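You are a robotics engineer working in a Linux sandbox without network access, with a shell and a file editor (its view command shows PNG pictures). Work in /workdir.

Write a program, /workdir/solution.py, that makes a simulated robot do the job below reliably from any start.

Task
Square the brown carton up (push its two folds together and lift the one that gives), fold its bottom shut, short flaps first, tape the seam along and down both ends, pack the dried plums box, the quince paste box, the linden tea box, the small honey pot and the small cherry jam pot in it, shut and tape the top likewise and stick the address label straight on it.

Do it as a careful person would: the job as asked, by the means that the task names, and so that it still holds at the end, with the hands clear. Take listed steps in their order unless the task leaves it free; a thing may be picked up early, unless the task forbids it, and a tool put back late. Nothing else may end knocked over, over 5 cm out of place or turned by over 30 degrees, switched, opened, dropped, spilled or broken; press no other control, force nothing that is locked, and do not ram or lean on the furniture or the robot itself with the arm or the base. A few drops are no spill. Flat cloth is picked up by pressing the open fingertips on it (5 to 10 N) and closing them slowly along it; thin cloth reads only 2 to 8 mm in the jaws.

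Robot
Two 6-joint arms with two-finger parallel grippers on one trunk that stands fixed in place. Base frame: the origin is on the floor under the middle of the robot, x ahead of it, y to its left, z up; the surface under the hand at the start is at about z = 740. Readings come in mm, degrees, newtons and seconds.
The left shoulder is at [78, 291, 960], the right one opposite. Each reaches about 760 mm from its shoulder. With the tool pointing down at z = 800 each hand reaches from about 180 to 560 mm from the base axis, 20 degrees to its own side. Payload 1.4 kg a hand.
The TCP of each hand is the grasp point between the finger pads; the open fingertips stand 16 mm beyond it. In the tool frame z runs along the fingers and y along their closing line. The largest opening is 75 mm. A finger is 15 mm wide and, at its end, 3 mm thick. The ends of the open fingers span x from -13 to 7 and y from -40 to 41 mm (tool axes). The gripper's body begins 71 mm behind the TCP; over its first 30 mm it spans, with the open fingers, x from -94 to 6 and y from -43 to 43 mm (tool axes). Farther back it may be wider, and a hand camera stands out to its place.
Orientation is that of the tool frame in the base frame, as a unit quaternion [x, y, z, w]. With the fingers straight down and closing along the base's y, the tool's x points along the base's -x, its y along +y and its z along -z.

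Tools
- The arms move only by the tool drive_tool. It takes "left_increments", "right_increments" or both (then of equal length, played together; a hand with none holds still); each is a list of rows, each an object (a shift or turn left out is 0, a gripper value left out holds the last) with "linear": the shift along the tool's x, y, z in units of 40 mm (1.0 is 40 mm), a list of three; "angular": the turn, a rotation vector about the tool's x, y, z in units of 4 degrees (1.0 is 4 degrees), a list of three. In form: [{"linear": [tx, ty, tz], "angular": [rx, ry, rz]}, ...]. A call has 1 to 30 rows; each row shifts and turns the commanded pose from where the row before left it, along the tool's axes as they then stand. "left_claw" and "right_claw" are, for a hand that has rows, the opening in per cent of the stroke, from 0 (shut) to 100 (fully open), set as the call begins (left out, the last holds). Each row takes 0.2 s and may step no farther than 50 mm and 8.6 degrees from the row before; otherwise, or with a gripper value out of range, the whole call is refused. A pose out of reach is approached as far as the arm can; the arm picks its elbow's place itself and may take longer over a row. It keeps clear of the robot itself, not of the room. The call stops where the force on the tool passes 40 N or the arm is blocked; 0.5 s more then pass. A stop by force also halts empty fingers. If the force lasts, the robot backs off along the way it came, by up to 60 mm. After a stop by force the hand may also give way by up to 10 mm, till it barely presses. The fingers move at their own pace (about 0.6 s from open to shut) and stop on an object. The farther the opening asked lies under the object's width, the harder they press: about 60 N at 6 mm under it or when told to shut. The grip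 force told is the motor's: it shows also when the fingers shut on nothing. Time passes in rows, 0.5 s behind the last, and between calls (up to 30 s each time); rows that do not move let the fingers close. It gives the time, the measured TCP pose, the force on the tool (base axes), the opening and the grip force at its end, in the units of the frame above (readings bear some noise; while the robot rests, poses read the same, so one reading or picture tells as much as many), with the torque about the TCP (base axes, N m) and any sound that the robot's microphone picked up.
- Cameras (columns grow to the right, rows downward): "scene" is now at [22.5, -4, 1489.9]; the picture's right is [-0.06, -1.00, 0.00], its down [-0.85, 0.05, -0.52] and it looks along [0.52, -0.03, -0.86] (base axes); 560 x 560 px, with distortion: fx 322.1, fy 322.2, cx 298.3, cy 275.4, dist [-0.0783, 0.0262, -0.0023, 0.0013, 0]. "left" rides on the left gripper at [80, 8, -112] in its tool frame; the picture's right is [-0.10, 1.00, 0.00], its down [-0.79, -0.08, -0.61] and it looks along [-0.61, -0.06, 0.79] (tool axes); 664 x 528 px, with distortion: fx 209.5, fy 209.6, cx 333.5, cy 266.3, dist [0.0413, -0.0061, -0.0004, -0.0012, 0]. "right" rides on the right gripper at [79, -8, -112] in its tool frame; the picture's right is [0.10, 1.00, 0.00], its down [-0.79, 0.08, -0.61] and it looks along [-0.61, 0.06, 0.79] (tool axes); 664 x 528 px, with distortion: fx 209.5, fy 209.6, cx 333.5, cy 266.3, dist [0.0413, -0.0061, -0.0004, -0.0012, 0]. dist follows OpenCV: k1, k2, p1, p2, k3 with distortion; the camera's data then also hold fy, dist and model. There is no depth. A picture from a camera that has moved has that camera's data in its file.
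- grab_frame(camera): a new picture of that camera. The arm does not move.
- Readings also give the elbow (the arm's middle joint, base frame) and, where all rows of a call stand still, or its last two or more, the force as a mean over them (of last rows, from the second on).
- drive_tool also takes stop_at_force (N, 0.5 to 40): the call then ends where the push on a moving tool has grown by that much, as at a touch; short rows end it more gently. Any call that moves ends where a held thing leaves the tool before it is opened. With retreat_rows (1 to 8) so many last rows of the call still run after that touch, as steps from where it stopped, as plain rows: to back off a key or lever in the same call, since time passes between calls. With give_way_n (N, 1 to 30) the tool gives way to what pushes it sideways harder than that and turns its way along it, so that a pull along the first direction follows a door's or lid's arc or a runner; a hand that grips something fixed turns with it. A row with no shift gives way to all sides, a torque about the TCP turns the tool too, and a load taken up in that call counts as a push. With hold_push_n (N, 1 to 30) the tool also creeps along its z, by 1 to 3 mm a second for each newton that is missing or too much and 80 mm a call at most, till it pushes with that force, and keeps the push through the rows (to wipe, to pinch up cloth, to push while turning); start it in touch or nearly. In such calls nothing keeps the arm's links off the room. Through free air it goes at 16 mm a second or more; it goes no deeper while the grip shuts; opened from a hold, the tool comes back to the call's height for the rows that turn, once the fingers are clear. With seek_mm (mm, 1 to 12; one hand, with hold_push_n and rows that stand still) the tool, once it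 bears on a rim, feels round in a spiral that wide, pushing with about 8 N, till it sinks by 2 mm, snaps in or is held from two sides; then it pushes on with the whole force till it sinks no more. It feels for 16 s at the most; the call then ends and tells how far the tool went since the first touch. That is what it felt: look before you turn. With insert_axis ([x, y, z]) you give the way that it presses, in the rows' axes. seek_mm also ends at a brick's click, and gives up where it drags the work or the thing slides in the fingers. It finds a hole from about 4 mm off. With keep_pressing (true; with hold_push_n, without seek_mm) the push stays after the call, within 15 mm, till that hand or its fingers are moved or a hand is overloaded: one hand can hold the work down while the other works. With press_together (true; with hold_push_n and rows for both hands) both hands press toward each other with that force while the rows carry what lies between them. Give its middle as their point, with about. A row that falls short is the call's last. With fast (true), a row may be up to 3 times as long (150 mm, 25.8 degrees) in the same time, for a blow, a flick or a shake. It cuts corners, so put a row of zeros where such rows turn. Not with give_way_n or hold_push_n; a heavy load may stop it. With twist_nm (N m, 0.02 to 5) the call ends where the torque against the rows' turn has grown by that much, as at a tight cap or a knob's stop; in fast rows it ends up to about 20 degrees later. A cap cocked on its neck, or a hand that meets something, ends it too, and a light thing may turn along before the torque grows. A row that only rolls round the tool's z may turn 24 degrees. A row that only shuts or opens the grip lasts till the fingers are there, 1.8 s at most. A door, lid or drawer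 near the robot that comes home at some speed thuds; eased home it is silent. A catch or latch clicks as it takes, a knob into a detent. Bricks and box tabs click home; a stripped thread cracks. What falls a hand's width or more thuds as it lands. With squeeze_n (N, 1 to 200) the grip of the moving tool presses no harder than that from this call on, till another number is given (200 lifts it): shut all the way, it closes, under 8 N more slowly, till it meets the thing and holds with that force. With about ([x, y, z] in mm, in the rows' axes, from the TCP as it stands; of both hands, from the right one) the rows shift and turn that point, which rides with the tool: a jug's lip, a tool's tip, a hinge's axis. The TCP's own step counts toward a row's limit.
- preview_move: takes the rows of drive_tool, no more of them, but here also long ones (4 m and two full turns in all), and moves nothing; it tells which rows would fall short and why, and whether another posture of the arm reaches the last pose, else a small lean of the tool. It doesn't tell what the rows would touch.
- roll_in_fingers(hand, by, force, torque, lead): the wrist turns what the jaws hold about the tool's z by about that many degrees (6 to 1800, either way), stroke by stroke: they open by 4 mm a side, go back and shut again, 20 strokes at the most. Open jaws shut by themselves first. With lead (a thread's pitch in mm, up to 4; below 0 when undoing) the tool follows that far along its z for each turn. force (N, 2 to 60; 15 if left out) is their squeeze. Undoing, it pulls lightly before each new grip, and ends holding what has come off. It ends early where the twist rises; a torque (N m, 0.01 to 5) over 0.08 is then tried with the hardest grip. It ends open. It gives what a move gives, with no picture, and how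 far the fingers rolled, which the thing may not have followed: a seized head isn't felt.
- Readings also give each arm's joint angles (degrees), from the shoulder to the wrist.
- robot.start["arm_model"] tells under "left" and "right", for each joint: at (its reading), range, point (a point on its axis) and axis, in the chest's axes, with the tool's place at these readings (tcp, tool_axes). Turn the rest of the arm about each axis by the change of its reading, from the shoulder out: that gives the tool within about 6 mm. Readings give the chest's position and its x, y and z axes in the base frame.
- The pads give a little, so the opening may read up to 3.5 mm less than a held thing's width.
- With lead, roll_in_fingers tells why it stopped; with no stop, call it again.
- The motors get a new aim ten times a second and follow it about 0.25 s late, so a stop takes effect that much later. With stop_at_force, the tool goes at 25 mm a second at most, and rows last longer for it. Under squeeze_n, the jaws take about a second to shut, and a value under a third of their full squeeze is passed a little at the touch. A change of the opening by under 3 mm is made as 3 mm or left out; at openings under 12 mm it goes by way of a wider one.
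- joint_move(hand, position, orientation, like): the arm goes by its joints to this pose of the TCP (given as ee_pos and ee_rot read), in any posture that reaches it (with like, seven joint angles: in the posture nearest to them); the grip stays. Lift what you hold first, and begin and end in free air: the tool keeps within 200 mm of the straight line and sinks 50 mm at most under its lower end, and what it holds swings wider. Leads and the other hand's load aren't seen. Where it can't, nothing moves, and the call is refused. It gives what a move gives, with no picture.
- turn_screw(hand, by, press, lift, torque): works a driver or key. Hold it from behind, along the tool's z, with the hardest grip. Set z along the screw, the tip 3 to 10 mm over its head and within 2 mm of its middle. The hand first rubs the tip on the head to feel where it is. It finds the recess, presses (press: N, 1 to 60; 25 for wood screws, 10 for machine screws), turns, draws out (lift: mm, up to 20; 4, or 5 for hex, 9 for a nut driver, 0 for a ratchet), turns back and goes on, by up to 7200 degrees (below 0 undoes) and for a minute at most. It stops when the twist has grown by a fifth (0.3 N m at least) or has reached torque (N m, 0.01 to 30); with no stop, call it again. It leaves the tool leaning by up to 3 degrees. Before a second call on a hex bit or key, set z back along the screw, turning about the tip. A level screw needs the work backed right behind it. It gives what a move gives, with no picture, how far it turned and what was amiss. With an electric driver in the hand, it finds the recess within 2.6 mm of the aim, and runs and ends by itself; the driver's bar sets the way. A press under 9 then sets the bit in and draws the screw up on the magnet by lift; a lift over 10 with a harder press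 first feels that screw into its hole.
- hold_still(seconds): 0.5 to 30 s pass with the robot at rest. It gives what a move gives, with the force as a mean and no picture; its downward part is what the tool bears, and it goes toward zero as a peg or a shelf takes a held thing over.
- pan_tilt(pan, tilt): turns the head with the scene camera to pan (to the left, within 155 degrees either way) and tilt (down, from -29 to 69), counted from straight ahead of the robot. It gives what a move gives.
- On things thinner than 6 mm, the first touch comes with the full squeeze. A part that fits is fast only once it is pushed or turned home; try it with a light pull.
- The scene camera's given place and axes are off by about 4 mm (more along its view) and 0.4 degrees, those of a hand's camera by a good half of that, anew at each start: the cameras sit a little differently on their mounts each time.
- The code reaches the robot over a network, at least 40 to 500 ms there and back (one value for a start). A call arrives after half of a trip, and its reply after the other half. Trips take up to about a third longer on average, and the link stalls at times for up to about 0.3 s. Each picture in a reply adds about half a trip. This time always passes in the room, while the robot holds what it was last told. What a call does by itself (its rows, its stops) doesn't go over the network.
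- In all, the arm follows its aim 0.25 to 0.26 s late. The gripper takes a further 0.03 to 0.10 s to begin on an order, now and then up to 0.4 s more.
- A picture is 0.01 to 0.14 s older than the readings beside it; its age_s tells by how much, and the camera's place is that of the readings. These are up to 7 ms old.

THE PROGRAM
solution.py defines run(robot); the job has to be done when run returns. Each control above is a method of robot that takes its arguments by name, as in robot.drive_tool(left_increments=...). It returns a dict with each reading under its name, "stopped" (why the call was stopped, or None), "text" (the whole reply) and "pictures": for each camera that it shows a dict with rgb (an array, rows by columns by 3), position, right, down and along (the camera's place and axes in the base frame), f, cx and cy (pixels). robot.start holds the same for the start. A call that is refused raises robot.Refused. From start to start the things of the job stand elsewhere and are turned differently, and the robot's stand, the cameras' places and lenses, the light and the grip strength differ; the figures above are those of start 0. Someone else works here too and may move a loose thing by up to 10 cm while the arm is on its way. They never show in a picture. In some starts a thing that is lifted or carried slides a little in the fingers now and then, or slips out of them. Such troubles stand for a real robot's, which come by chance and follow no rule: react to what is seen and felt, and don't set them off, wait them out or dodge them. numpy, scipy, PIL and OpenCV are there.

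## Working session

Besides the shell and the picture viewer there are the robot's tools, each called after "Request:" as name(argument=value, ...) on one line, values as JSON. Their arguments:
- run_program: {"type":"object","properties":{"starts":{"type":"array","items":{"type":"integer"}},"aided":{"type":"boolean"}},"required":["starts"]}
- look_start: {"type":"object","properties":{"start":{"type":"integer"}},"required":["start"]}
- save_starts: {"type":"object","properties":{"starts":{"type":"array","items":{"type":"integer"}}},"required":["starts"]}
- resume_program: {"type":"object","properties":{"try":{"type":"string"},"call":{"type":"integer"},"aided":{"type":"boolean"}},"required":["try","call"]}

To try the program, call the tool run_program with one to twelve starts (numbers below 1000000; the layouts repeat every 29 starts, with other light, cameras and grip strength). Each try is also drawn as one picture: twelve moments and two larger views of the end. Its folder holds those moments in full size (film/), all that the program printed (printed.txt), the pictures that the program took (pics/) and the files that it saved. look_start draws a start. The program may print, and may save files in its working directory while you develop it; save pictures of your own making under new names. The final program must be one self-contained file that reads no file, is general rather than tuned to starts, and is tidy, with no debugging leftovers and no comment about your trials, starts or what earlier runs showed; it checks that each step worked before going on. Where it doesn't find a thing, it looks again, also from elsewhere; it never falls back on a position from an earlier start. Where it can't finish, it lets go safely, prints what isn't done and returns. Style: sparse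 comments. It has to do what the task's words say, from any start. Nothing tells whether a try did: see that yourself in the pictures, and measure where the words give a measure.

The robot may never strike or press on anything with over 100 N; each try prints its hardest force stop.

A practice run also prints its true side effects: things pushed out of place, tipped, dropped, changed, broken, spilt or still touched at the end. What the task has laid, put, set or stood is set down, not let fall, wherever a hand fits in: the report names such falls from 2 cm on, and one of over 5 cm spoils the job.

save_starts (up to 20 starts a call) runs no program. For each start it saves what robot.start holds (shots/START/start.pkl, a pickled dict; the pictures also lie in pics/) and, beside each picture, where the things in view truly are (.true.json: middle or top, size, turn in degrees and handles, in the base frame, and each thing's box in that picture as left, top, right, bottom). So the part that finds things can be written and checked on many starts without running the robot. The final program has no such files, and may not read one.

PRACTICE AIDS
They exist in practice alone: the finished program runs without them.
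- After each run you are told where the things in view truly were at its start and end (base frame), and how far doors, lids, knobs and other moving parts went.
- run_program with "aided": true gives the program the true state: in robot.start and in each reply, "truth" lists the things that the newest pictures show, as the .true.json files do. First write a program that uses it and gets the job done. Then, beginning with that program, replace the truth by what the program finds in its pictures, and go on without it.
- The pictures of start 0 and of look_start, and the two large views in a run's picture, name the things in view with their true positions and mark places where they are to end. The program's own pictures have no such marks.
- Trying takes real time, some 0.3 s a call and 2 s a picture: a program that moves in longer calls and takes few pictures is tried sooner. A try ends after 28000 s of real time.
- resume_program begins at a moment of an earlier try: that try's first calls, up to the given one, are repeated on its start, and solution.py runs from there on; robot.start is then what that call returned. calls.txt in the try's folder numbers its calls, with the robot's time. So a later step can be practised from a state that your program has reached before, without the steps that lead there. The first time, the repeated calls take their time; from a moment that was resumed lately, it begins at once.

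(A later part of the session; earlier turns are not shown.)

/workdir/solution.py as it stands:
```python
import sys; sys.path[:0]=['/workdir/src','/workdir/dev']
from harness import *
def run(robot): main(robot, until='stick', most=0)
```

```bash
cd /workdir && cat src/i_taping.py src/j_job.py
```

```text
from h_folding import *


# ---------------------------------------------------------------- taping and turning over

TAPING_GRASP = frame([25, 0, 27], turn(Y, -27) @ DOWN @ turn(Z, 180))
ROLLER, ROLLER_RADIUS, HUB = np.array([206., -33, 29]), 12, drum(100, 26, 36.5, 53, 54)
TOP_START = ROLLER_RADIUS * np.pi / 2      # distances along the roller's way, from the first edge
TOP_END = TOP_START + 2 * OUTSIDE[0]
LAST_WALL, TAIL = TOP_END + TOP_START, 47
CORNER_WIDTH, TURNING_HEIGHT = 62, TABLE + 198


def tape_way(distance):
    """The roller's axis and the way that it presses, in the carton's frame."""
    normal = turn(Y, np.interp(distance, [0, TOP_START, TOP_END, LAST_WALL], [0, 90, 90, 180])) @ X
    along = np.interp(distance, [TOP_START, TOP_END], [-OUTSIDE[0], OUTSIDE[0]])
    return xyz(along, 0, OUTSIDE[2] + np.minimum(distance, 0) - np.maximum(distance - LAST_WALL, 0)) - normal * ROLLER_RADIUS, normal


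def gun_at(box, distance, tilt, out=0.):
    axis, normal = tape_way(distance)
    return box @ tip_at(axis - normal * np.expand_dims(out, -1), np.c_[-Z, -X, Y] @ turn(Z, -tilt), ROLLER)


def roofs():
    """The open fingers astride the seam."""
    along, lean, flip = ways((60, 48, 72), (28, 20, 34), (180, 0))
    return tip_at(xyz(along, 0, OUTSIDE[2]), turn(Y, lean) @ DOWN @ turn(Z, flip)), np.abs(along - 60) * .15 + (lean > 28) * 3 + (flip == 0) * 8


def cornering(corner, way, share, out=0.):
    """The open fingers astride an upright edge; the hand dips toward the table before the carton is turned and after."""
    yaw, skew, flip, before, after = way
    inward = unit([-corner[0], -corner[1], 0])
    axes = turn(Z, yaw) @ pointing(inward, np.cross(Z, inward)) @ turn(Z, skew)
    middle = (OUTSIDE - np.abs(axes[..., 1]) * CORNER_WIDTH / 2) * [*corner, 0]
    return tip_at(middle, axes @ turn(Y, before * (1 - share) - after * share) @ turn(Z, flip), xyz(-1, 0, 14 + out))


def tumbling(box, goal, share, height):
    """The carton on its way to goal, turned over about a diagonal."""
    start, diagonal = spot(box), OUTSIDE * [1, -1, 0]
    step = spot(goal) - start - [0, 0, 2 * heading(diagonal)]
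    step[2] = wrap(step[2], 180)
    return stand(*np.moveaxis(start + np.multiply.outer(share, step), -1, 0), height) @ frame(axes=turn(diagonal, 180 * np.asarray(share)))


class Taper(Folder):
    def __init__(self, robot):
        super().__init__(robot)
        self.taped = False

    def plan_taping(self, box):
        first, last = ways((5, 10, 15), (-62, -56, -68))
        keys = ((-TAIL, first, 24), (-TAIL, first, 0), (TOP_START / 2, first, 8), (125, first, 0), (190, (first + last) / 2, 0),
                (TOP_END - 9, last, 0), (LAST_WALL, last, 4), (LAST_WALL + TAIL, last, 0), (LAST_WALL + TAIL, last, 28))
        poses, held = [gun_at(box, *key) @ TAPING_GRASP for key in keys], dict(thing=self.gun, grasp=TAPING_GRASP, width=22)
        room, way = self.pick(self.right, [(pose, solid(box)) for pose in poses], np.abs(first - 5) * .1 + np.abs(last + 62) * .4, **held)
        if room < 0:
            return room, None, None, None
        right = self.balls_at(self.right, np.array(poses)[:, way], **held)
        holds, cost = roofs()
        spare, roof = self.pick(self.left, [(lifted(box @ holds, 80), []), (box @ holds, [*solid(box), right[1], right[3]])], cost, width=75)
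        axes = ATTITUDES[ATTITUDES[:, 2, 2] < -.45]
        rests = np.concatenate([tip_at(apply(box, [along, -52, OUTSIDE[2]]), axes) for along in (10, -40, 60)])
        more, rest = self.pick(self.left, [(lifted(rests, 25), []), (rests, [*solid(box), right[5], right[7]])], rests[:, 2, 2] * 4 + 4, width=0)
        return min(room, spare, more), (first[way], last[way]), box @ holds[roof], rests[rest]

    def inspect_gun(self):
        """Measures with the hand's camera how the gun sits in the fingers."""
        def seat(values):
            return nudge(frame(TAPING_GRASP[:3, 3]), values) @ frame(-TAPING_GRASP[:3, 3])

        with self.right.as_if(load=np.zeros((0, 4))):
            view, gun = self.look('right'), self.right.pose @ inverse(TAPING_GRASP)
        fits = [fit([view], lambda v: moved(gun @ seat(v), HUB), [x, 0, 0, 0, pitch, 0], [6, 1.5, 3, 1.5, 6, 1.5], 'red', (24, 16, 10, 6, 4, 3), step=3)
                for x, pitch in ((0, 0), (12, 0), (0, 10), (0, -10))]
        values, share = next((found for found in fits if found[1] > .6), fits[0])
        if share > .6:
            self.right.hold(self.gun, inverse(seat(values)) @ TAPING_GRASP)
        if share <= .6 or (np.abs(values) > [18, 5, 10, 5, 10, 5]).any():
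            raise Trouble('the tape gun has slipped in the fingers')

    def roller(self, box):
        return apply(inverse(box) @ self.right.pose @ inverse(self.right.grasp), ROLLER)

    def felt(self, box, distance, flex):
        """The carton's frame by where the pressed roller rests."""
        axis, normal = tape_way(distance)
        return box @ frame(normal * ((self.roller(box) - axis) @ normal - flex))

    def roll(self, box, distances, tilts, forces, outs=0., step=3):
        """A few rows at a time, steering the roller back to its way."""
        arm, (distances, tilts, forces, outs) = self.right, np.broadcast_arrays(np.atleast_1d(distances), tilts, forces, outs)
        (axes, normals), poses = tape_way(distances), gun_at(box, distances, tilts, outs) @ arm.grasp
        ways = normals @ box[:3, :3].T
        loads = np.c_[ways, np.cross(apply(box, axes) - poses[:, :3, 3], ways)] * forces[:, None]
        for first in range(0, len(poses), step):
            last = min(first + step, len(poses)) - 1
            self.push((arm, poses[first:last + 1], loads[first:last + 1]), rest=0)
            arm.correct(apply(inverse(arm.grasp), ROLLER), ways[last] if forces[last] else None)
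            if (self.roller(box) - axes[last]) @ normals[last] > 14:
                raise Trouble('the roller has left the carton')

    def round_edge(self, box, first, last, tilt):
        """Through the air, as a pressed roller would shoot over the edge."""
        self.roll(box, first, tilt, [1.5, 0], [0, 2], step=2)
        self.roll(box, np.linspace(first, last, 10)[1:], tilt, 0, [4, 6, 6, 6, 6, 6, 5, 4, 3])
        self.roll(box, last, tilt, [0, 0, 1, 2.5, 4], [3, 1, 0, 0, 0], step=1)

    def lay_tape(self, tilts, roof, rest):
        """One strip up a wall, along the seam and down the other wall; whether each stretch was heard to run off unbroken."""
        def stretch(*way, **options):
            before = len(self.sounds)
            self.roll(box, *way, **options)
            heard.append('rip' in self.sounds[before:])

        box, left, right, (first, last), heard = self.box, self.left, self.right, tilts, []
        self.grip(left, 75)
        self.come(left, lifted(roof, 80))
        heights = np.arange(75, -1, -5)
        self.push((left, lifted(roof, heights), np.outer(np.interp(heights, [0, 45, 55], [20, 6, 0]), -Z)))
        if gap(roof, left.pose)[2] > 12:
            raise Trouble('the flaps do not go down')
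        self.blocks['carton'] = solid(box)
        self.come(right, gun_at(box, -TAIL, first, 24) @ right.grasp)
        self.inspect_gun()
        self.slide(right, gun_at(box, -TAIL, first, 14) @ right.grasp, mm=6)
        self.settle(right)
        self.roll(box, -TAIL, first, [0, 0, 0, 1, 2.5, 4, 4, 4], [9, 4, 0, 0, 0, 0, 0, 0], step=2)
        box, self.sounds = self.felt(box, -TAIL, 3), []
        stretch(np.linspace(3 - TAIL, -10, 12), first, 4)
        self.round_edge(box, -10, TOP_START + 11, first)
        stretch(np.arange(TOP_START + 16, 125, 5), first, 6, step=4)
        self.lean_on(left, 16, 0)
        self.slide(left, lifted(left.goal, 40))
        self.park(left)
        distances = np.linspace(125, TOP_END - 9, 24)
        stretch(distances, np.interp(distances, [130, TOP_END - 9], tilts), 6, step=4)
        self.roll(box, TOP_END - 9, last, [3, 1], step=2)
        box = self.felt(box, TOP_END - 9, 1)
        self.grip(left, 0)
        self.come(left, lifted(rest, 25))
        self.slide(left, rest, mm=5)
        self.lean_on(left, 0, 12)
        self.round_edge(box, TOP_END - 9, LAST_WALL + 15, last)
        stretch(np.linspace(LAST_WALL + 18, LAST_WALL + TAIL, 10), last, 4, step=2)
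        whole = all(heard) and 'snap' not in self.sounds
        self.roll(box, LAST_WALL + TAIL, last, [3, 2, 1, 0], step=2)
        self.roll(box, LAST_WALL + TAIL, last, 0, np.arange(4, 30, 5))
        self.lean_on(left, 12, 0)
        self.slide(left, lifted(rest, 40))
        self.park(left)
        return whole

    def tape_up(self, wish):
        self.see_box()
        self.sealed = min(self.angles[flap] for flap in LONG_FLAPS) > 80
        if self.sealed and self.taped:
            return True
        plan = self.ready(self.plan_taping, wish)
        self.see(self.gun)
        park = self.gun.pose
        self.take_up(self.gun, *self.choose_grasp(self.gun, TAPING_GRASP[None], TAPING_GRASP[None]))
        self.gun.set_aside = park
        self.inspect_gun()
        self.taped = self.lay_tape(*plan)
        self.seen.update(dict.fromkeys(SHORT_FLAPS, 90))
        self.note(self.box, dict.fromkeys(FLAPS, 90))
        self.put_down(self.right, park)

    def plan_turning(self, box, goal):
        turns = ways((-20, -10, 0, 10, 20), (-20, -10, 0, 10, 20), (0, 180), (0, 10, 20, 30, 40), (10, 20, 30, 40))
        cost = np.abs(turns[:2]).sum(0) * .15 + turns[3:].sum(0) * .03
        keys = [(0, ON_FLAPS, 45), (0, ON_FLAPS, 0), *[(share, TURNING_HEIGHT, 0) for share in np.linspace(0, 1, 7)], (1, ON_BOTTOM, 0), (1, ON_BOTTOM, 45)]
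        room, picked = ROOMY, []
        for arm, corner in (self.left, (1, -1)), (self.right, (-1, 1)):
            stages = [(pose @ cornering(corner, turns, share, out), moved(pose, [cuboid(-OUTSIDE - Z * FLAP, OUTSIDE)]))
                      for share, height, out in keys for pose in [tumbling(box, goal, share, height)]]
            spare, way = self.pick(arm, stages, cost, excuse=24, width=CORNER_WIDTH)
            room = min(room, spare)
            picked.append((arm, corner, turns[:, way]))
            if room < 0:
                break
        return room, picked

    def plan_turn_over(self, box):
        leeway, wish = self.gauge(FOOT, ['carton'], 10), [420, 0, spot(box)[2] - 62]
        return self.site(leeway, *around(wish, (90, 90, 24)), lambda goal: self.plan_turning(box, goal)[0], tries=6)

    def turn_over(self):
        """Between the open fingers of both hands, which hold two opposite edges."""
        self.see_box()
        if not self.sealed:
            return True
        goal, = self.ready(self.plan_turn_over, [440, 0, 130])
        box, (_, picked) = self.box, self.plan_turning(self.box, goal)

        def both(shares, heights, outs, forces):
            shares, heights, outs, forces = np.broadcast_arrays(np.atleast_1d(shares), heights, outs, forces)
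            poses = tumbling(box, goal, shares, heights)
            self.push(*[(arm, poses @ cornering(corner, way, shares, outs), poses[:, :3, :3] @ unit(OUTSIDE * [*corner, 0]) * -forces[:, None])
                        for arm, corner, way in picked], regardless=True)

        for arm, corner, way in picked:
            self.grip(arm, CORNER_WIDTH)
            self.come(arm, box @ cornering(corner, way, 0, 45))
        both(0, ON_FLAPS, np.linspace(38, 0, 7), 0)
        both(0, ON_FLAPS, 0, np.linspace(0, 7, 5)[1:])
        both(0, np.linspace(ON_FLAPS, TURNING_HEIGHT, 9)[1:], 0, 7)
        both(np.linspace(0, 1, 31)[1:], TURNING_HEIGHT, 0, 7)
        both(1, np.linspace(TURNING_HEIGHT, ON_BOTTOM - 3, 16)[1:], 0, 7)
        self.sealed, self.taped, self.seen = False, False, dict.fromkeys(FLAPS, 0.)
        self.note(lifted(goal, ON_BOTTOM - TABLE), self.seen)
        both(1, ON_BOTTOM, 0, np.linspace(7, 0, 5)[1:])
        both(1, ON_BOTTOM, np.linspace(5, 45, 6), 0)
from i_taping import *


# ---------------------------------------------------------------- the job

LANE = {'left': 310, 'right': 370}      # things keep so far from the middle, out of the carton's way
# in the carton: the fingertips' x and y, what the thing rests on, the hand's lean to the side, how far the thing reaches past the tips
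SLOTS = {'dried plums box': (-28, -36, 0, -20, 22), 'linden tea box': (-28, 24, 0, 5, 20), 'honey pot': (30, -33, 0, -20, 0),
         'cherry jam pot': (30, 24, 0, 5, 0), 'quince paste box': (-26, 20, 43, 2, -20)}
PACKING_LEAN, PACKING_DEPTH, FLOOR = 12, 14, 7 - OUTSIDE[2]
LABEL_HALF, LABEL_FREE = 57, 97


def packing_grasps(thing):
    grasp = tip_at([-SLOTS[thing.name][4], 0, thing.size[2] - PACKING_DEPTH], turn(Y, -PACKING_LEAN) @ DOWN)
    return frame(axes=turn(Z, np.arange(0, 360, 15 if thing.round else 180))) @ grasp


def lowering(box, thing, lean, sway, share):
    """The tool on its way from above the flaps (share 0) down to the thing's slot (1)."""
    x, y, bed, side, _ = SLOTS[thing.name]
    below = thing.size[2] - PACKING_DEPTH
    bottom = FLOOR + bed + 1 + below * np.cos(np.radians(side)) + thing.size[1] / 2 * np.sin(np.radians(abs(side)))
    top, entry = HALF[2] + FLAP + below + 24, max(40, bottom + 25)
    place = [np.interp(share, [0, .6, .85, 1], values) for values in ([x * .6, x, x, x], [y * .3, y * .7, y, y], [top, entry, bottom + 18, bottom])]
    late = np.minimum(share / .6, 1)
    return box @ tip_at(xyz(*place), turn(X, sway + (side - sway) * late) @ turn(Z, 180 * (x < 0)) @ turn(Y, (lean - PACKING_LEAN) * late - lean) @ DOWN)


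def label_pinch(dip, slant, flip):
    """The fingertips on the label's edge; x runs along the label."""
    return tip_at(np.zeros(3), turn(Y, dip) @ turn(Z, slant) @ pointing(X, Z) @ turn(Z, flip))


def laying(site, slant, flip, height):
    """The label's far end meets the carton first and stays there while the hand comes down."""
    reach = np.sqrt(LABEL_FREE ** 2 - np.minimum(height, 66) ** 2)
    return site @ frame(xyz(LABEL_HALF - reach, 0, height)) @ label_pinch(32, slant, flip)


class Job(Taper):
    def __init__(self, robot):
        super().__init__(robot)
        self.gun_home, self.gun_grasp, self.packed, self.labelled = None, None, set(), None

    def reserve_gun_park(self):
        gun, places = self.gun, ways(range(200, 640, 15), range(-640, -300, 15), range(-180, 180, 10)).T
        self.gun_home, (self.gun_grasp, _) = gun.pose, self.choose_grasp(gun, *grasps(gun))
        corners = np.vstack([apply(pose, HULL * half) for pose, half in gun.body])
        inmost = (stand(*places.T)[:, 1] @ np.c_[corners, np.ones(len(corners))].T).max(1)
        pots = [thing for thing in self.goods if thing.round]
        middles = (stand(*places.T) @ np.r_[gun.middle, 1])[:, :2]
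        crowding = sum(np.linalg.norm(middles - thing.pose[:2, 3], axis=1) < 150 for thing in pots)
        cost = np.clip(inmost + LANE['right'] + 10, 0, None) * 2 + crowding * 15
        gun.set_aside = self.free_site(gun, places, cost, [self.gun_grasp, TAPING_GRASP], [thing.name for thing in pots] + ['carton'])
        self.reserved = moved(gun.set_aside, [(pose, half + 18) for pose, half in gun.body])
        return True

    def set_aside(self, thing):
        """Moves one of the goods out of the way, or nearer, if need be."""
        self.see(thing)
        arm, here = self.arm_for(thing), spot(thing.pose)
        side, lane = SIGN[arm.side], LANE[arm.side]
        if thing.set_aside is not None and np.linalg.norm(gap(thing.set_aside, thing.pose)[:2]) < 25:
            return True
        clear = self.gauge(thing.body, list(self.blocks), 99, self.reserved)(here)[0] > 0
        if clear and side * here[1] > lane - 20 and self.plan_taking(thing, thing.pose, packing_grasps(thing))[0] > 7:
            return True
        if self.plan_taking(thing, thing.pose, grasps(thing)[0])[0] < 2:
            return self.coax(thing)
        tool, grasp = self.choose_grasp(thing, *grasps(thing))
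        places = ways(range(200, 640, 15), np.arange(200, 660, 15) * side, range(0, 360, 30)).T
        cost = np.clip(lane + 30 - side * places[:, 1], 0, None) * 2 + np.linalg.norm(places[:, :2] - here[:2], axis=1) * .1
        cost += np.clip(np.linalg.norm(places[:, :2] - arm.points[0, :2], axis=1) - 440, 0, None)
        thing.set_aside = self.free_site(thing, places, cost, [grasp, packing_grasps(thing)])
        self.take_up(thing, tool, grasp)
        self.put_down(arm, thing.set_aside)

    def move_gun(self, goal):
        self.see(self.gun)
        if (np.abs(gap(self.gun.pose, goal)[[0, 1, 5]]) < [20, 20, 10]).all():
            self.reserved = []
            return True
        self.take_up(self.gun, self.gun_grasp, self.gun_grasp)
        self.put_down(self.right, goal)

    def plan_packing(self, box, thing):
        lean, sway = ways((12, 20, 28, 36), (0, -10, -20, -30))
        stages = [(lowering(box, thing, lean, sway, share), panels(box, self.angles)) for share in (0, .2, .4, .6, 1)]
        room, way = self.pick(self.arm_for(thing), stages, lean * .1 + np.abs(sway - SLOTS[thing.name][3]) * .1, width=thing.size[1] + 4)
        return room + 3, lean[way], sway[way]

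    def pack(self, thing):
        self.see_box()
        if thing.name in self.packed:
            if self.find(self.look(), thing) is None:
                return True
            self.packed.remove(thing.name)
        arm = self.arm_for(thing)
        lean, sway = self.ready(lambda box: self.plan_packing(box, thing), [390, 0, 90])
        self.see(thing)
        grips = packing_grasps(thing)
        if self.plan_taking(thing, thing.pose, grips)[0] < 2:
            thing.set_aside = None
            return self.set_aside(thing) and False
        self.take_up(thing, *self.choose_grasp(thing, grips, grips))
        path = lowering(self.box, thing, lean, sway, np.linspace(0, 1, 21))
        self.come(arm, path[0])
        self.check_held(arm)
        self.push((arm, path[:18]))
        self.settle(arm, times=2)
        self.push((arm, path[18:]))
        self.packed.add(thing.name)
        self.grip(arm, arm.width + 9, squeeze_n=200)
        arm.hold(None)
        self.slide(arm, back(path[-1], 18), *path[12::-2])

    def plan_label(self, box, slant, flip):
        way, side = ways((180, 0, 90, 270), (-33, 33))
        sites = box @ frame(xyz(0, side * (way % 180 == 0), OUTSIDE[2]), turn(Z, way))
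        stages = [(laying(sites, slant, flip, height), solid(box)) for height in (100, 66, 6)] + [(back(laying(sites, slant, flip, 6), 50), [])]
        room, pick = self.pick(self.left, stages, (way > 0) * (way != 180) * 6., excuse=20, width=4)
        if room < 0:
            return room, None, None
        axes, cost = pressing((0, 12, 24, 36))
        presses, left = tip_at(apply(sites[pick], [12, 0, 0]), axes), self.balls_at(self.left, stages[2][0][pick], width=10)[0]
        spare, press = self.pick(self.right, [(lifted(presses, 30), [left]), (presses, [left, *solid(box)])], cost, width=0)
        return min(room, spare), sites[pick], presses[press]

    def stick_label(self):
        label, left, right = self.label, self.left, self.right
        self.see_box()
        if self.labelled is not None:
            return True
        self.see(label)
        dip, slant, flip = ways((25, 33, 41), (0, -15, 15, -30, 30), (0, 180))
        grips = frame(xyz(13 - LABEL_HALF - 7 * np.abs(np.sin(np.radians(slant))), 0, 75)) @ label_pinch(dip, slant, flip)
        stages = [(label.pose @ frame(offset) @ grips, moved(label.pose, label.body[:1])) for offset in ([-35, 0, 0], [0, 0, 0], [-10, 0, 60])]
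        room, way = self.pick(left, stages, (dip - 25) * .3 + np.abs(slant) * .15, [label.name], excuse=20, width=24)
        enough(room, 'take the label')
        self.reserved = moved(self.gun_home, [(pose, half + 25) for pose, half in self.gun.body])
        site, press = self.ready(lambda box: self.plan_label(box, slant[way], flip[way]), [420, -20, 100], (150, 180, 42))
        self.grip(left, 24)
        self.come(left, stages[0][0][way])
        self.confirm(left, label)
        self.slide(left, label.pose @ frame(-X * 20) @ grips[way], label.pose @ grips[way], mm=5)
        self.settle(left)
        self.grip(left, 0)
        self.slide(left, *label.pose @ frame([[-5, 0, 20], [-10, 0, 50], [-20, 0, 110]]) @ grips[way], mm=4)
        left.load = np.array([[x, 0, 70, 32.] for x in (-16, 14)])
        path = laying(site, slant[way], flip[way], np.r_[100:66:-6, 66:5:-4])
        self.come(left, path[0])
        left.hold(None)
        self.push((left, path[:7]))
        self.settle(left)
        self.push((left, path[7:]))
        self.labelled = inverse(self.box) @ site
        self.grip(right, 0)
        self.come(right, lifted(press, 30))
        self.slide(right, press, mm=5)
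        self.lean_on(right, 0, 8)
        self.grip(left, 10)
        self.slide(left, frame(site[:3, 0] * -30 + Z * 4) @ path[-1], mm=3)
        self.slide(left, frame(site[:3, 0] * -60 + Z * 40) @ path[-1])
        self.park(left)
        self.lean_on(right, 8, 0)
        self.slide(right, lifted(press, 30))

    def let_go(self):
        """Puts down what is held and gets both hands clear."""
        for arm in self.arms.values():
            with suppress(Trouble, self.robot.Refused):
                self.drive({arm: [arm.aim]}, {arm: [np.zeros(6)]})
                if arm.thing:
                    self.slide(arm, lifted(arm.goal, 30))
            with suppress(Trouble, self.robot.Refused):
                if arm.thing is self.gun:
                    self.put_down(arm, self.gun.set_aside)
                elif arm.thing:
                    places = ways(range(200, 640, 15), np.arange(100, 660, 15) * SIGN[arm.side], range(0, 360, 30)).T
                    self.put_down(arm, self.free_site(arm.thing, places, np.abs(np.abs(places[:, 1]) - 400), [arm.grasp]))
                elif np.abs(arm.aim - PARKED).max() > 3:
                    self.release(arm, min(75, arm.width + 25) if arm.width > arm.asked + 1.2 else arm.asked, 50)
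        with suppress(Trouble, self.robot.Refused):
            self.park()

    def attempt(self, step, *details):
        """Each step first looks whether it is done, so it is repeated till it says so."""
        reason = 'it does not come out right'
        for _ in range(7):
            try:
                if step(*details):
                    return
            except (Trouble, self.robot.Refused) as trouble:
                reason = trouble
                self.let_go()
        raise Trouble(reason)

    def steps(self):
        def closing(end):
            yield 'fold the short flaps of the ' + end, self.fold_short
            yield 'fold a long flap of the ' + end, self.fold_long, (0, 1), [470, -115, 98]
            yield 'fold the other long flap of the ' + end, self.fold_long, (0, -1), [490, -135, 132]
            yield 'tape the ' + end, self.tape_up, [490, -135, 132]

        yield 'find the things', self.survey
        yield 'find a place for the tape gun', self.reserve_gun_park
        for thing in sorted(self.goods, key=lambda thing: thing.pose[0, 3]):
            yield 'move the %s out of the way' % thing.name, self.set_aside, thing
        yield 'move the tape gun out of the way', self.move_gun, self.gun.set_aside
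        yield 'square the carton up', self.square_up
        yield 'stand the carton up', self.stand_up
        yield from closing('bottom')
        yield 'turn the carton over', self.turn_over
        for thing in self.goods:
            yield 'pack the ' + thing.name, self.pack, thing
        yield from closing('top')
        yield 'stick the label on', self.stick_label
        yield 'put the tape gun back', self.move_gun, self.gun_home


def run(robot):
    job = Job(robot)
    for name, *step in job.steps():
        try:
            job.attempt(*step)
        except Trouble as trouble:
            print('Not done: %s, and what follows (%s).' % (name, trouble))
            return
    print('Done.')
```

```bash
cd /workdir && cat src/e_eyes.py; cat dev/harness.py
```

```text
from d_view import *


# ---------------------------------------------------------------- the things

def drum(x, y, radius, low, high):
    return [block(frame([x, y, (low + high) / 2], turn(Z, yaw)), [1.96 * radius, .53 * radius, high - low]) for yaw in range(0, 180, 30)]


class Thing:
    """Something that stands on the table. It is known by marks, blocks of one colour, and maybe by spots of another colour."""

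    def __init__(self, name, tint, marks, body, yaws, second=None, weight=.8, middle=(0, 0, 20)):
        self.name, self.tint, self.marks, self.body, self.yaws, self.second = name, tint, marks, body, yaws, second
        self.size, self.weight, self.middle, self.round = body[0][1] * 2, weight, np.array(middle, float), len(yaws) == 1
        self.sign = second[0] if tint == 'any' else tint
        self.pose = self.doubted = self.set_aside = None


def packet(name, tint, length, width, height):
    body = [cuboid([-length / 2, -width / 2, 0], [length / 2, width / 2, height])]
    ring = [[x * (length / 2 - 1), y * (width / 2 - 1), height / 2] for x, y in itertools.product(np.linspace(-1, 1, 5), repeat=2) if max(abs(x), abs(y)) == 1]
    return Thing(name, 'any', body, body, range(0, 180, 10), (tint, ring))


def pot(name, lid):
    ring = level(np.arange(0, 360, 20)) * 24 + Z * 40
    return Thing(name, 'white', drum(0, 0, 19, 42.5, 43.5), [cuboid([-25, -25, 0], [25, 25, 43])], [0], (lid, ring))


def all_things():
    """The goods come in the order of packing."""
    around = range(0, 360, 8)
    return (Thing('tape gun', 'red', [cuboid([-88, -10, 14.5], [40, 9, 43.5]), *drum(100, 26, 36.5, 53, 54)],
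                  [cuboid([-88, -12, 14], [50, 12, 44]), cuboid([50, -24, 0], [150, 76, 56]), cuboid([150, -45, 0], [219, 5, 58])], around,
                  weight=4.5, middle=(76, 14, 34)),
            Thing('address label', 'white', [cuboid([-57, -38, 74.8], [57, 38, 75.2])],
                  [cuboid([-40, -60, 0], [86, 60, 75]), cuboid([-57, -38, 70], [0, 38, 75])], around,
                  ('slate', grid([45, 65, 75], [-50, -44, 44, 50], 73).reshape(-1, 3))),
            packet('dried plums box', 'purple', 85, 52, 36), packet('linden tea box', 'green', 75, 50, 40),
            pot('honey pot', 'yellow'), pot('cherry jam pot', 'red'), packet('quince paste box', 'yellow', 75, 48, 28))


LEAFLET = [block(frame(axes=turn(Y, 28)) @ frame([1, 0, 149]), [2, 420, 298])]
LOOK_UP = unit([0, -.37, 1])      # the middle of what the fingers leave clear of a hand camera's picture
ATTITUDES = np.concatenate([turn(level(way), lean) @ DOWN @ turn(Z, np.arange(0, 360, 15))
                            for lean in range(0, 85, 12) for way in np.arange(0, 360, 360 / max(1, round(lean / 2.6)))])
PARKED = np.array([-60., -10, 85, 78, 90, 0])


# ---------------------------------------------------------------- looking

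def diverse(postures, start, count):
    """Some of the postures that differ most, in an order that is short to go through."""
    scaled, picked = postures / [20, 20, 25, 25, 20, 50], []
    for _ in range(min(count, len(postures))):
        picked.append(np.linalg.norm(scaled[:, None] - scaled[picked], axis=-1).min(1).argmax() if picked else
                      np.abs(scaled - scaled.mean(0)).sum(1).argmin())
    while picked:
        start = postures[picked.pop(np.abs(postures[picked] - start).max(1).argmin())]
        yield start


class Eyes(Mover):
    def __init__(self, robot):
        super().__init__(robot)
        self.greens, self.head, self.head_error, self.table, self.leaflet = {}, None, np.zeros(6), None, None
        self.scene = None, None
        self.gun, self.label, *self.goods = all_things()
        self.base, self.opening, self.box, self.sealed = None, 2, None, False
        self.angles, self.seen = dict.fromkeys(FLAPS, 0.), dict.fromkeys(FLAPS, 0.)

    def look(self, camera='scene'):
        if camera != 'scene':
            self.wait(.5)
        elif self.scene[0] is self.reply:
            return self.scene[1]
        picture = self.robot.grab_frame(camera=camera)['pictures'][camera]
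        balls = [arm.balls(arm.q)[0] for arm in self.arms.values() if arm.side != camera]
        if camera == 'scene':
            pose = nudge(camera_pose(picture), self.head_error)
        else:
            arm = self.arms[camera]
            pose, hand = arm.pose @ arm.lens, np.vstack([hand_balls(arm.width), arm.load])
            hand = hand[np.linalg.norm(hand[:, :3] - arm.lens[:3, 3], axis=1) > 70]
            balls.append(np.c_[apply(arm.pose, hand[:, :3]), hand[:, 3]])
        view = View(picture, pose, np.vstack(balls), self.greens.get(camera))
        self.greens[camera] = view.green
        if camera == 'scene':
            self.scene = self.reply, view
        return view

    def seek(self, name, finder, hands=True):
        """Hands pictures to the finder until it finds something: with the head turned this way and that, then from the hands."""
        for pan, tilt in (0, 56), (14, 52), (-14, 60):
            if (pan, tilt) != self.head:
                self.take(self.robot.pan_tilt(pan=pan, tilt=tilt))
                self.head = pan, tilt
            found = finder(self.look())
            if found is not None:
                return found
        for y in (400, -400, 150, -150) if hands else ():
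            arm = self.left if y > 0 else self.right
            for q in diverse(self.outlooks(arm, [self.table[0][0, 3] - 120, y, TABLE], 330, 450), arm.aim, 2):
                self.travel(arm, q)
                found = finder(self.look(arm.side))
                if found is not None:
                    return found
        raise Trouble('%s is not in view' % name)

    def park(self, *arms):
        for arm in arms or sorted(self.arms.values(), key=lambda arm: -arm.goal[2, 3]):
            if np.abs(arm.aim - PARKED).max() > 3:
                self.travel(arm, PARKED, pace=8)

    def outlooks(self, arm, target, near=260, far=400, scatter=(30, 50, 0)):
        """Joint angles from which the hand's camera has a clear look at a place."""
        axes = ATTITUDES[ATTITUDES[:, 2, 2] < -.5]
        axes = axes[self.dice.integers(len(axes), size=3000)]
        sight = axes @ arm.lens[:3, :3] @ LOOK_UP
        eyes = target + self.dice.normal(size=(3000, 3)) * scatter - sight * self.dice.uniform(near, far, (3000, 1))
        q, reach = arm.joints(tip_at(eyes, axes, arm.lens[:3, 3]))
        q = q[(reach > 8) & (sight[:, 2] < -.65)][:500]
        return q[self.room(arm, q, 35) > 0] if len(q) else q

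    def find_flat(self, view):
        found = []
        for _, middle, _ in patches(view, 'card', 50000, TABLE + 8, self.tabletop(view)):
            _, *guess = search(view, FLAT_FOOT, 'card', middle, 100, 12.5, range(0, 180, 4))
            for yaw in 0, 180:
                values, share = fit([view], lambda v: moved(stand(*v), FLAT), np.add(guess, [0, 0, yaw]), [30, 30, 10], 'card', (8, 5, 3, 2))
                slots = apply(stand(*values), grid([-110, -95, -80, -65, 65, 80, 95, 110], 35 + np.arange(-9, 10), 12))
                light = np.nanmean(view.at(view.colour, slots)[..., 2], 0)
                found.append((share + np.median(light) - light[5:-5].min(), stand(*values)))
        score, pose = max(found, key=lambda f: f[0], default=(0, None))
        return pose if score > .6 else None

    def tabletop(self, view, margin=0):
        return view.cover([(self.table[0], self.table[1] + [margin, margin, 0])])

    def find_table(self, view):
        spots = grid(np.arange(100, 1200, 5), np.arange(-900, 900, 5), TABLE)
        top = (view.at(view.tint('table') * view.clear, spots, 0) > .5).astype(np.uint8)
        top = cv2.morphologyEx(top, cv2.MORPH_OPEN, np.ones((13, 13)))
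        parts = ndimage.label(top)[0]
        points = spots[(np.bincount(parts.ravel())[parts] > 1500) & (top > 0)][:, :2]
        if len(points) < 8000:
            return None
        middle, size, yaw = cv2.minAreaRect(points.astype(np.float32))
        size = size if abs(wrap(yaw, 180)) < 45 else size[::-1]
        self.table = block(stand(*middle, wrap(yaw, 90)), [*size, 1])
        self.blocks['table'] = [block(self.table[0] @ frame(-Z * 50), [*size, 100])]
        return True

    def find_leaflet(self, view):
        lower = [(LEAFLET[0][0] @ frame([0, 0, -99]), np.array([1, 210, 50]))]
        middle = apply(self.table[0], [80, 0, 0])[:2]
        _, *guess = max(search(view, lower, 'white', middle + [0, y], 140, 14, range(-24, 25, 4), 'table') for y in (-140, 140))
        values, share = fit([view], lambda v: moved(stand(*v), LEAFLET), guess, [10, 10, 3], 'white', (4, 3, 2))
        if share < .25:
            return None
        self.leaflet = stand(*values)
        self.blocks['leaflet'] = moved(self.leaflet, [(LEAFLET[0][0] @ frame([30, 0, 0]), LEAFLET[0][1] + [30, 0, 0])])
        return True

    def match(self, view, thing, middle, spread):
        """How well the thing matches the view at the best pose near a place, and that pose."""
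        def second(pose):
            return view.at(view.tint(thing.second[0]), apply(pose, thing.second[1]), 0).mean() if thing.second else 1

        score, *guess = search(view, thing.marks, thing.tint, middle, spread, max(3, spread / 5), thing.yaws)
        values, share = fit([view], lambda v: moved(stand(*v), thing.marks), guess, [6, 6, 6], thing.tint, (4, 3, 2), step=5)
        pose = max((stand(*values) @ frame(axes=turn(Z, yaw)) for yaw in (0, 180)), key=second)
        score = search(view, thing.marks, thing.tint, pose[:2, 3], 0, 1, [spot(pose)[2]])[0]
        return (score + share) / 2 * min(1, second(pose) * 4), pose

    def find(self, view, thing):
        """The thing's pose, near its last place or anywhere on the table."""
        if thing.pose is not None:
            score, pose = self.match(view, thing, thing.pose[:2, 3], 15)
            if score > .55:
                return pose
        taken = [b for name, blocks in self.blocks.items() if name not in (thing.name, 'table', 'leaflet', 'things') for b in blocks]
        region = self.tabletop(view, 20) * (1 - view.cover(moved(self.leaflet, LEAFLET)))
        area = thing.marks[0][1][:2].prod() * 4 * (3 if thing.round else 1)
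        height = TABLE + thing.marks[0][0][2, 3] + thing.marks[0][1][2] / 2
        tries = [self.match(view, thing, middle, 90 if thing is self.gun else 20)
                 for size, middle, _ in patches(view, thing.sign, area * .3, height, region)[:9] if size < area * 5]
        tries = [(score, pose) for score, pose in tries if all(box_distance(np.r_[apply(pose, thing.middle), 0], *b) > 0 for b in taken)]
        score, pose = max(tries, key=lambda t: t[0], default=(0, None))
        return pose if score > .45 else None

    def place(self, thing, pose):
        thing.pose = pose
        self.blocks[thing.name] = [] if pose is None else moved(pose, thing.body)

    def see(self, *things):
        """Brings the places of things up to date, from one picture where it can."""
        self.park()
        view = self.look()
        for thing in things:
            pose = self.find(view, thing)
            self.place(thing, self.seek('the ' + thing.name, lambda other: self.find(other, thing)) if pose is None else pose)

    def confirm(self, arm, thing):
        """A last look with the hand that is about to take the thing."""
        score, pose = self.match(self.look(arm.side), thing, thing.pose[:2, 3], 12)
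        step = spot(pose) - spot(thing.pose)
        step[2] = 0 if thing.round else wrap(step[2], 180)
        if score > .45 and abs(step[2]) < 12:
            self.place(thing, stand(*(spot(thing.pose) + step)))
        elif thing.doubted is None or np.linalg.norm(thing.doubted - thing.pose[:2, 3]) > 10:
            thing.doubted = thing.pose[:2, 3]
            raise Trouble('the %s is not where it was' % thing.name)

    def locate(self, model, guesses, spread, tint='card'):
        """The values of a model of the carton, x, y and yaw first, that fit the picture best; the first guess is the likeliest."""
        def refine(view, values):
            for inner, reaches in (False, (12, 8, 5)), (True, (5, 3, 2)):
                values, share = fit([view], model, values, spread, tint, reaches, inner=inner, worth=80)
            return misses(view, model(values), tint), share, values

        def finder(view):
            fits = []
            for guess in np.array(guesses, float):
                found = refine(view, guess)
                if found[1] < .75:
                    shape = moved(inverse(stand(*guess[:3])), model(guess))
                    _, *place = search(view, shape, tint, guess[:2], 132, 12, guess[2] + np.arange(-42, 43, 7))
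                    found = max(found, refine(view, np.r_[place, guess[3:]]), key=lambda f: f[1])
                if found[1] > .55:
                    fits.append((found[0] + 6 * bool(fits), found[2]))
            return min(fits, key=lambda f: f[0], default=(0, None))[1]

        self.park()
        return self.seek('the carton', finder, hands=False)

    def see_tube(self):
        """The lying carton: where its lower wall is, and how far it is open."""
        guesses = [[*spot(self.base), angle] for angle in sorted({self.opening, 3, 25, 50, 90}, key=lambda a: abs(a - self.opening))]
        *place, self.opening = self.locate(lambda v: tube(stand(*v[:3]), v[3]), guesses, [20, 20, 8, 12])
        self.base = stand(*place)
        if self.opening < 8:
            self.base, self.opening = self.seek('the flat carton', self.find_flat) @ LOWER_WALL, 2
        self.blocks['carton'] = tube(self.base, self.opening)

    def see_box(self):
        """The standing carton and its flaps; one that was to be folded may have stayed as it was."""
        def model(values):
            box = stand(*values[:3], height)
            box[:3, 1] += box[:3, 0] * np.radians(values[3])
            if self.sealed:
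                return solid(box)
            return panels(box, dict(zip(FLAPS, values[4:]))) + [block(box @ frame(-Z * 49), [226, 156, 6])] * int(height < ON_FLAPS)

        height, changed = self.box[2, 3], [flap for flap in FLAPS if abs(self.angles[flap] - self.seen[flap]) > 20]
        options = itertools.product(*[(self.angles[flap], self.seen[flap])[:1 + (flap in changed and not self.sealed)] for flap in FLAPS])
        values = self.locate(model, [[*spot(self.box), 0, *angles] for angles in options], [20, 20, 8, 1.5, 10, 10, 10, 10])
        self.note(stand(*values[:3], height), dict(zip(FLAPS, values[4:])))
        self.seen = dict(self.angles)

    def note(self, box, angles=()):
        self.box = box
        self.angles.update(angles)
        self.blocks['carton'] = solid(box, FLAP * np.cos(np.radians(np.clip(min(self.angles.values()), 0, 90))))

    def calibrate(self, views, readings, flat):
        """Fits the arms' and cameras' errors to views of the flat carton: the scene camera's, then each hand's at its joint readings."""
        arms = list(self.arms.values())
        lenses, head = [arm.lens for arm in arms], views[0].pose

        def cameras(values):
            self.head_error, poses = values[3:9], [nudge(head, values[3:9])]
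            for arm, lens, (offset, mount, base) in zip(arms, lenses, values[9:].reshape(2, 3, 6)):
                arm.offset, arm.lens = offset, lens @ nudge(np.eye(4), mount)
                place, astray = arm.nominal([[5, 20, 100, 60, 90, 5] + offset * k for k in (0, 1)])[:, :3, 3]
                arm.base = nudge(frame(place), base) @ frame(-astray)
                poses += list(arm.forward(readings[arm] + arm.slack(readings[arm])) @ arm.lens)
            return poses

        spread = np.r_[20, 20, 5, 4, 4, 5, .4, .4, .4, np.tile([.5, .8, .6, 3.5, 2, 4, 2.5, 2.5, 3, .25, .25, .25, 3, 3, 3, .25, .8, .3], 2)]
        values, share = fit(views, lambda v: moved(stand(*v[:3]), FLAT), np.r_[spot(flat), np.zeros(42)], spread, 'card',
                            (45, 30, 20, 12, 8, 5, 4, 3), cameras, worth=25, step=12)
        cameras(values if share > .6 else values * 0)
        for arm in arms:
            arm.aim = arm.q
        return stand(*values[:3]) if share > .6 else None

    def survey(self):
        """Finds the table and calibrates on the flat carton."""
        self.blocks['things'] = [cuboid([150, -700, TABLE], [900, 700, TABLE + 80])]
        self.blocks['leaflet'] = [block(frame([560, 0, TABLE], turn(Y, 35)) @ frame([50, 0, 170]), [100, 900, 340])]
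        self.park()
        self.seek('the table', lambda view: self.find_table(view) and self.find_leaflet(view), hands=False)
        for _ in range(3):
            flat, views, readings = self.seek('the flat carton', self.find_flat, hands=False), [], {}
            for arm in self.arms.values():
                for q in diverse(self.outlooks(arm, flat[:3, 3]), arm.aim, 9):
                    self.travel(arm, q, pace=8)
                    views.append(self.look(arm.side))
                    readings.setdefault(arm, []).append(arm.read_q)
                self.park(arm)
            views.insert(0, self.look())
            again = self.find_flat(views[0])
            if again is not None and np.abs(gap(flat, again)).max() < 5:
                flat = self.calibrate(views, {arm: np.array(q) for arm, q in readings.items()}, again)
                if flat is not None:
                    self.base = flat @ LOWER_WALL
                    self.blocks['carton'] = tube(self.base, self.opening)
                    self.see(self.gun, self.label, *sorted(self.goods, key=lambda thing: thing.round))
                    del self.blocks['things']
                    return True
        raise Trouble('the cameras do not agree on the flat carton')
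"""sim harness: solution.py = `from harness import *` + `def run(robot): main(robot, until=...)`.
log.txt (log), marks.pkl (checkpoints: resume at the call named by 'MARK'), cases.pkl (perception cases), world.pkl"""
import warnings; warnings.simplefilter("ignore")
import sys,pickle,glob,traceback,time,os,copy; sys.path[:0]=['/workdir/src','/workdir/dev']
from spy import *
from j_job import *
from old import truth_box
from ds import thing_truth,thing_err
np.set_printoptions(precision=1,suppress=True,linewidth=190)
def append(name,x):
    with open(name,'ab') as f: pickle.dump(x,f)
def items(name):
    with open(name,'rb') as f:
        while True:
            try: yield pickle.load(f)
            except EOFError: return
def describe(R): z=R[:3,2]; return '(lean %.0f to %.0f, x to %.0f/%.0f)'%(np.degrees(np.arccos(-z[2])),heading(z),heading(R[:3,0]),np.degrees(np.arcsin(R[2,0])))
def where(): return '<'.join('%s:%d'%(f.name,f.lineno) for f in traceback.extract_stack()[::-1] if '/src/' in f.filename and 'motion' not in f.filename)[:110]
def state(j): return pickle.dumps({k:v for k,v in vars(j).items() if k not in('robot','reply','scene','shots','now')})
class Dev(Job):
    shots=None; now={}
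    def say(s,*a): log('%5d %5.0f'%(s.robot.n,s.robot.time),*a)
    def look(s,c='scene'):
        n=s.robot.n; v=super().look(c)
        if s.robot.n>n:
            g=s.robot.last; s.now={t['name']:t for t in g.get('truth') or []}
            s.shot=(c,pack_picture(g['pictures'][c]),{h:(a.read_q,a.read_pose,a.width) for h,a in s.arms.items()},s.now,s.robot.n)
        if s.shots is not None: s.shots.append(s.shot)
        return v
    def case(s,kind,call,*args):
        if s.shots is not None: return call()
        shot=vars(s).pop('shot',None); before=state(s); s.shot=shot; s.shots=[]
        try: return call()
        finally: append('cases.pkl',(kind,args,before,s.shots)); s.shots=None
    def true_box(s,tag='',camera=None):
        if camera: s.look(camera)
        fl=' '.join('%s%s=%.0f'%(n.split()[2][0],n.split()[3][0],t['now']) for n,t in sorted(s.now.items()) if n.endswith(('flap','wall')) and 'now' in t)
        if s.box is not None and s.now.get('brown carton inside'):
            t=s.now['brown carton inside']; return s.say('   truth',tag,t['top'][:2],'%.0f'%(t['yaw']%180),fl)
        try: B,a,U,an=truth_box(s.now)
        except Exception: return s.say('   truth',tag,fl)
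        if U is None: s.say('   truth',tag,'tube %.0f'%a,B[:3,3],'x',B[:3,0]*100,'z',B[:3,2]*100)
        else: s.say('   truth',tag,spot(U),'z %.1f skew %.0f'%(U[2,3],a-90),[an.get(f) for f in FLAPS])
    def see_box(s):
        want=spot(s.box),[round(s.angles[f]) for f in FLAPS]
        s.case('box',super().see_box); s.say('  box',spot(s.box),[round(s.angles[f]) for f in FLAPS],'expected',*want); s.true_box()
    def see_tube(s):
        want=spot(s.base); s.case('tube',super().see_tube); s.say('  tube',spot(s.base),'%.0f'%s.opening,'expected',want)
        w=s.now.get('brown carton')
        if w: s.say('   truth base',w['centre'],'%.1f'%wrap(w['yaw']+90,180),[t['now'] for n,t in s.now.items() if n.endswith('wall')])
    def see(s,*things):
        s.case('see',lambda:Job.see(s,*things),[t.name for t in things])
        for t in things: s.say('  see',t.name,spot(t.pose),'err',thing_err(s.now,t))
    def confirm(s,arm,t):
        before=spot(t.pose); s.case('confirm',lambda:Job.confirm(s,arm,t),arm.side,t.name); s.say('  confirm',t.name,'moved',spot(t.pose)-before,'err',thing_err(s.now,t))
    def grip(s,arm,mm,**k):
        w=super().grip(arm,mm,**k)
        if mm==0 and w>.05: s.say('  grip',arm.side,w)
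        return w
    verbose=False
    def drive(s,paths,leads=None,**k):
        try: return super().drive(paths,leads,**k)
        finally:
            w=where()
            for a in paths:
                e=gap(a.goal,a.pose); drift=np.linalg.norm(gap(a.sent,a.read_pose)[:3])
                if s.verbose in(True,'snap') or np.linalg.norm(e[:3])>14 and k.get('rest')!=0: s.say('     ',a.side[0],w[:48],a.pose[:3,3].round(),'err',e.round(),'lag %.0f'%drift)
            if s.verbose=='snap' and 'settle' not in [f.name for f in traceback.extract_stack()] and k.get('rest')!=0: s.snap()
    def snap(s,*cams):
        for c in cams or ['scene']: g=s.robot.grab_frame(camera=c); s.now={t['name']:t for t in g.get('truth') or []}
        s.true_box('snap')
    def put_down(s,arm,pose): s.say('  put',arm.thing.name,spot(pose)); super().put_down(arm,pose)
    def carry(s,p): s.say('  carry',p[0],p[-1]); super().carry(p)
    def drag(s,h,p,*a,**k): r=super().drag(h,p,*a,**k); s.say('  drag',p[0],spot(r)); return r
    def inspect_gun(s):
        try: super().inspect_gun()
        finally: s.say('  gun in hand',gap(np.eye(4),TAPING_GRASP@inverse(s.right.grasp)),'roller',apply(TAPING_GRASP@inverse(s.right.grasp),ROLLER)-ROLLER)
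    def felt(s,box,*a): r=super().felt(box,*a); s.say('  felt',apply(inverse(box),r[:3,3])); return r
    trace=None
    def take(s,r):
        n=len(s.sounds); super().take(r)
        if s.trace is not None: s.trace.append('(%.0f,%.0f,%.0f)'%tuple(s.roller(s.box))+''.join(x[0].upper() for x in s.sounds[n:]))
        return r
    def roll(s,box,d,*a,**k):
        s.trace=[]
        try: super().roll(box,d,*a,**k)
        finally: s.say('    ',*s.trace); s.trace=None
    def lay_tape(s,*a): r=super().lay_tape(*a); s.say('  tape',a[0],r,len(s.sounds),'snap' in s.sounds); return r
    def ready(s,plan,*a):
        r=super().ready(plan,*a); s.say('  ready room %.0f'%plan(s.box)[0]); return r
    def let_go(s):
        e=sys.exc_info()
        if e[1]: s.say('TROUBLE',repr(e[1])[:200],'<'.join('%s:%d'%(f.name,f.lineno) for f in traceback.extract_tb(e[2])[::-1] if '/src/' in f.filename)); s.troubles+=1
        s.snap('left','right','scene')
        if s.troubles>s.most: raise StopIteration
        super().let_go()
    def survey(s):
        r=s.case('survey',super().survey); s.say('offsets',s.left.offset,s.right.offset)
        st=copy.deepcopy({k:v for k,v in s.robot.start.items() if k!='truth'})
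        for c in st['pictures'].values(): c.pop('rgb')
        pickle.dump((st,s.table,s.leaflet,s.base@inverse(LOWER_WALL),{t.name:t.pose for t in(s.gun,s.label,*s.goods)}),open('world.pkl','wb')); return r
def resumed(robot):
    r=robot.start
    for f in sorted(glob.glob('/workdir/runs/*/marks.pkl'))[::-1]:
        for t,pos,n,index,blob in items(f):
            if abs(t-r['time'])<.06 and np.allclose(pos,[*r['left_ee_pos'],*r['right_ee_pos']],atol=.3): log('resumed',f,n); return n,index,pickle.loads(blob)
    raise RuntimeError('no mark')
def main(robot,until=None,most=3,cls=None,seconds=5000,after=None,verbose=False):
    t0=time.time(); spy=Spy(robot); cls=cls or Dev; first=0
    if robot.start['time']>0:
        spy.n,first,saved=resumed(robot); spy.start=pickle.load(open('/workdir/shots/12/start.pkl','rb')); j=cls(spy)
        for t,new in zip([saved['gun'],saved['label'],*saved['goods']],all_things()):
            vars(t).update({k:v for k,v in vars(new).items() if k not in vars(t) or k in('marks','body','second','tint','sign')})
        for h in SIDES: vars(saved['arms'][h]).update({k:v for k,v in vars(j.arms[h]).items() if k not in vars(saved['arms'][h])})
        vars(j).update(saved); j.take(robot.start)
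    else: j=cls(spy)
    j.troubles,j.most,j.verbose=0,most,verbose; name=''
    def marked(index,name,step):
        def call(*a):
            if spy.time>seconds: raise StopIteration
            j.wait(.5); shot=vars(j).pop('shot',None); r=j.reply
            append('marks.pkl',(r['time'],[*r['left_ee_pos'],*r['right_ee_pos']],spy.n,index,state(j))); j.say('MARK',index,name)
            return step(*a)
        return call
    try:
        for index,(name,step,*details) in enumerate(j.steps()):
            if index<first: continue
            if until and name.startswith(until): break
            j.attempt(marked(index,name,step),*details)
        else: name='ALL DONE'
        if after: after(j)
    except StopIteration: name='GAVE UP at '+name
    except Trouble as e: name='FAILED %s: %s'%(name,e)
    except Exception: log(traceback.format_exc()); name='CRASH in '+name
    j.say('END',name); print('%s; troubles %d; sim %.0f s, real %.0f s'%(name,j.troubles,spy.time,time.time()-t0))
```

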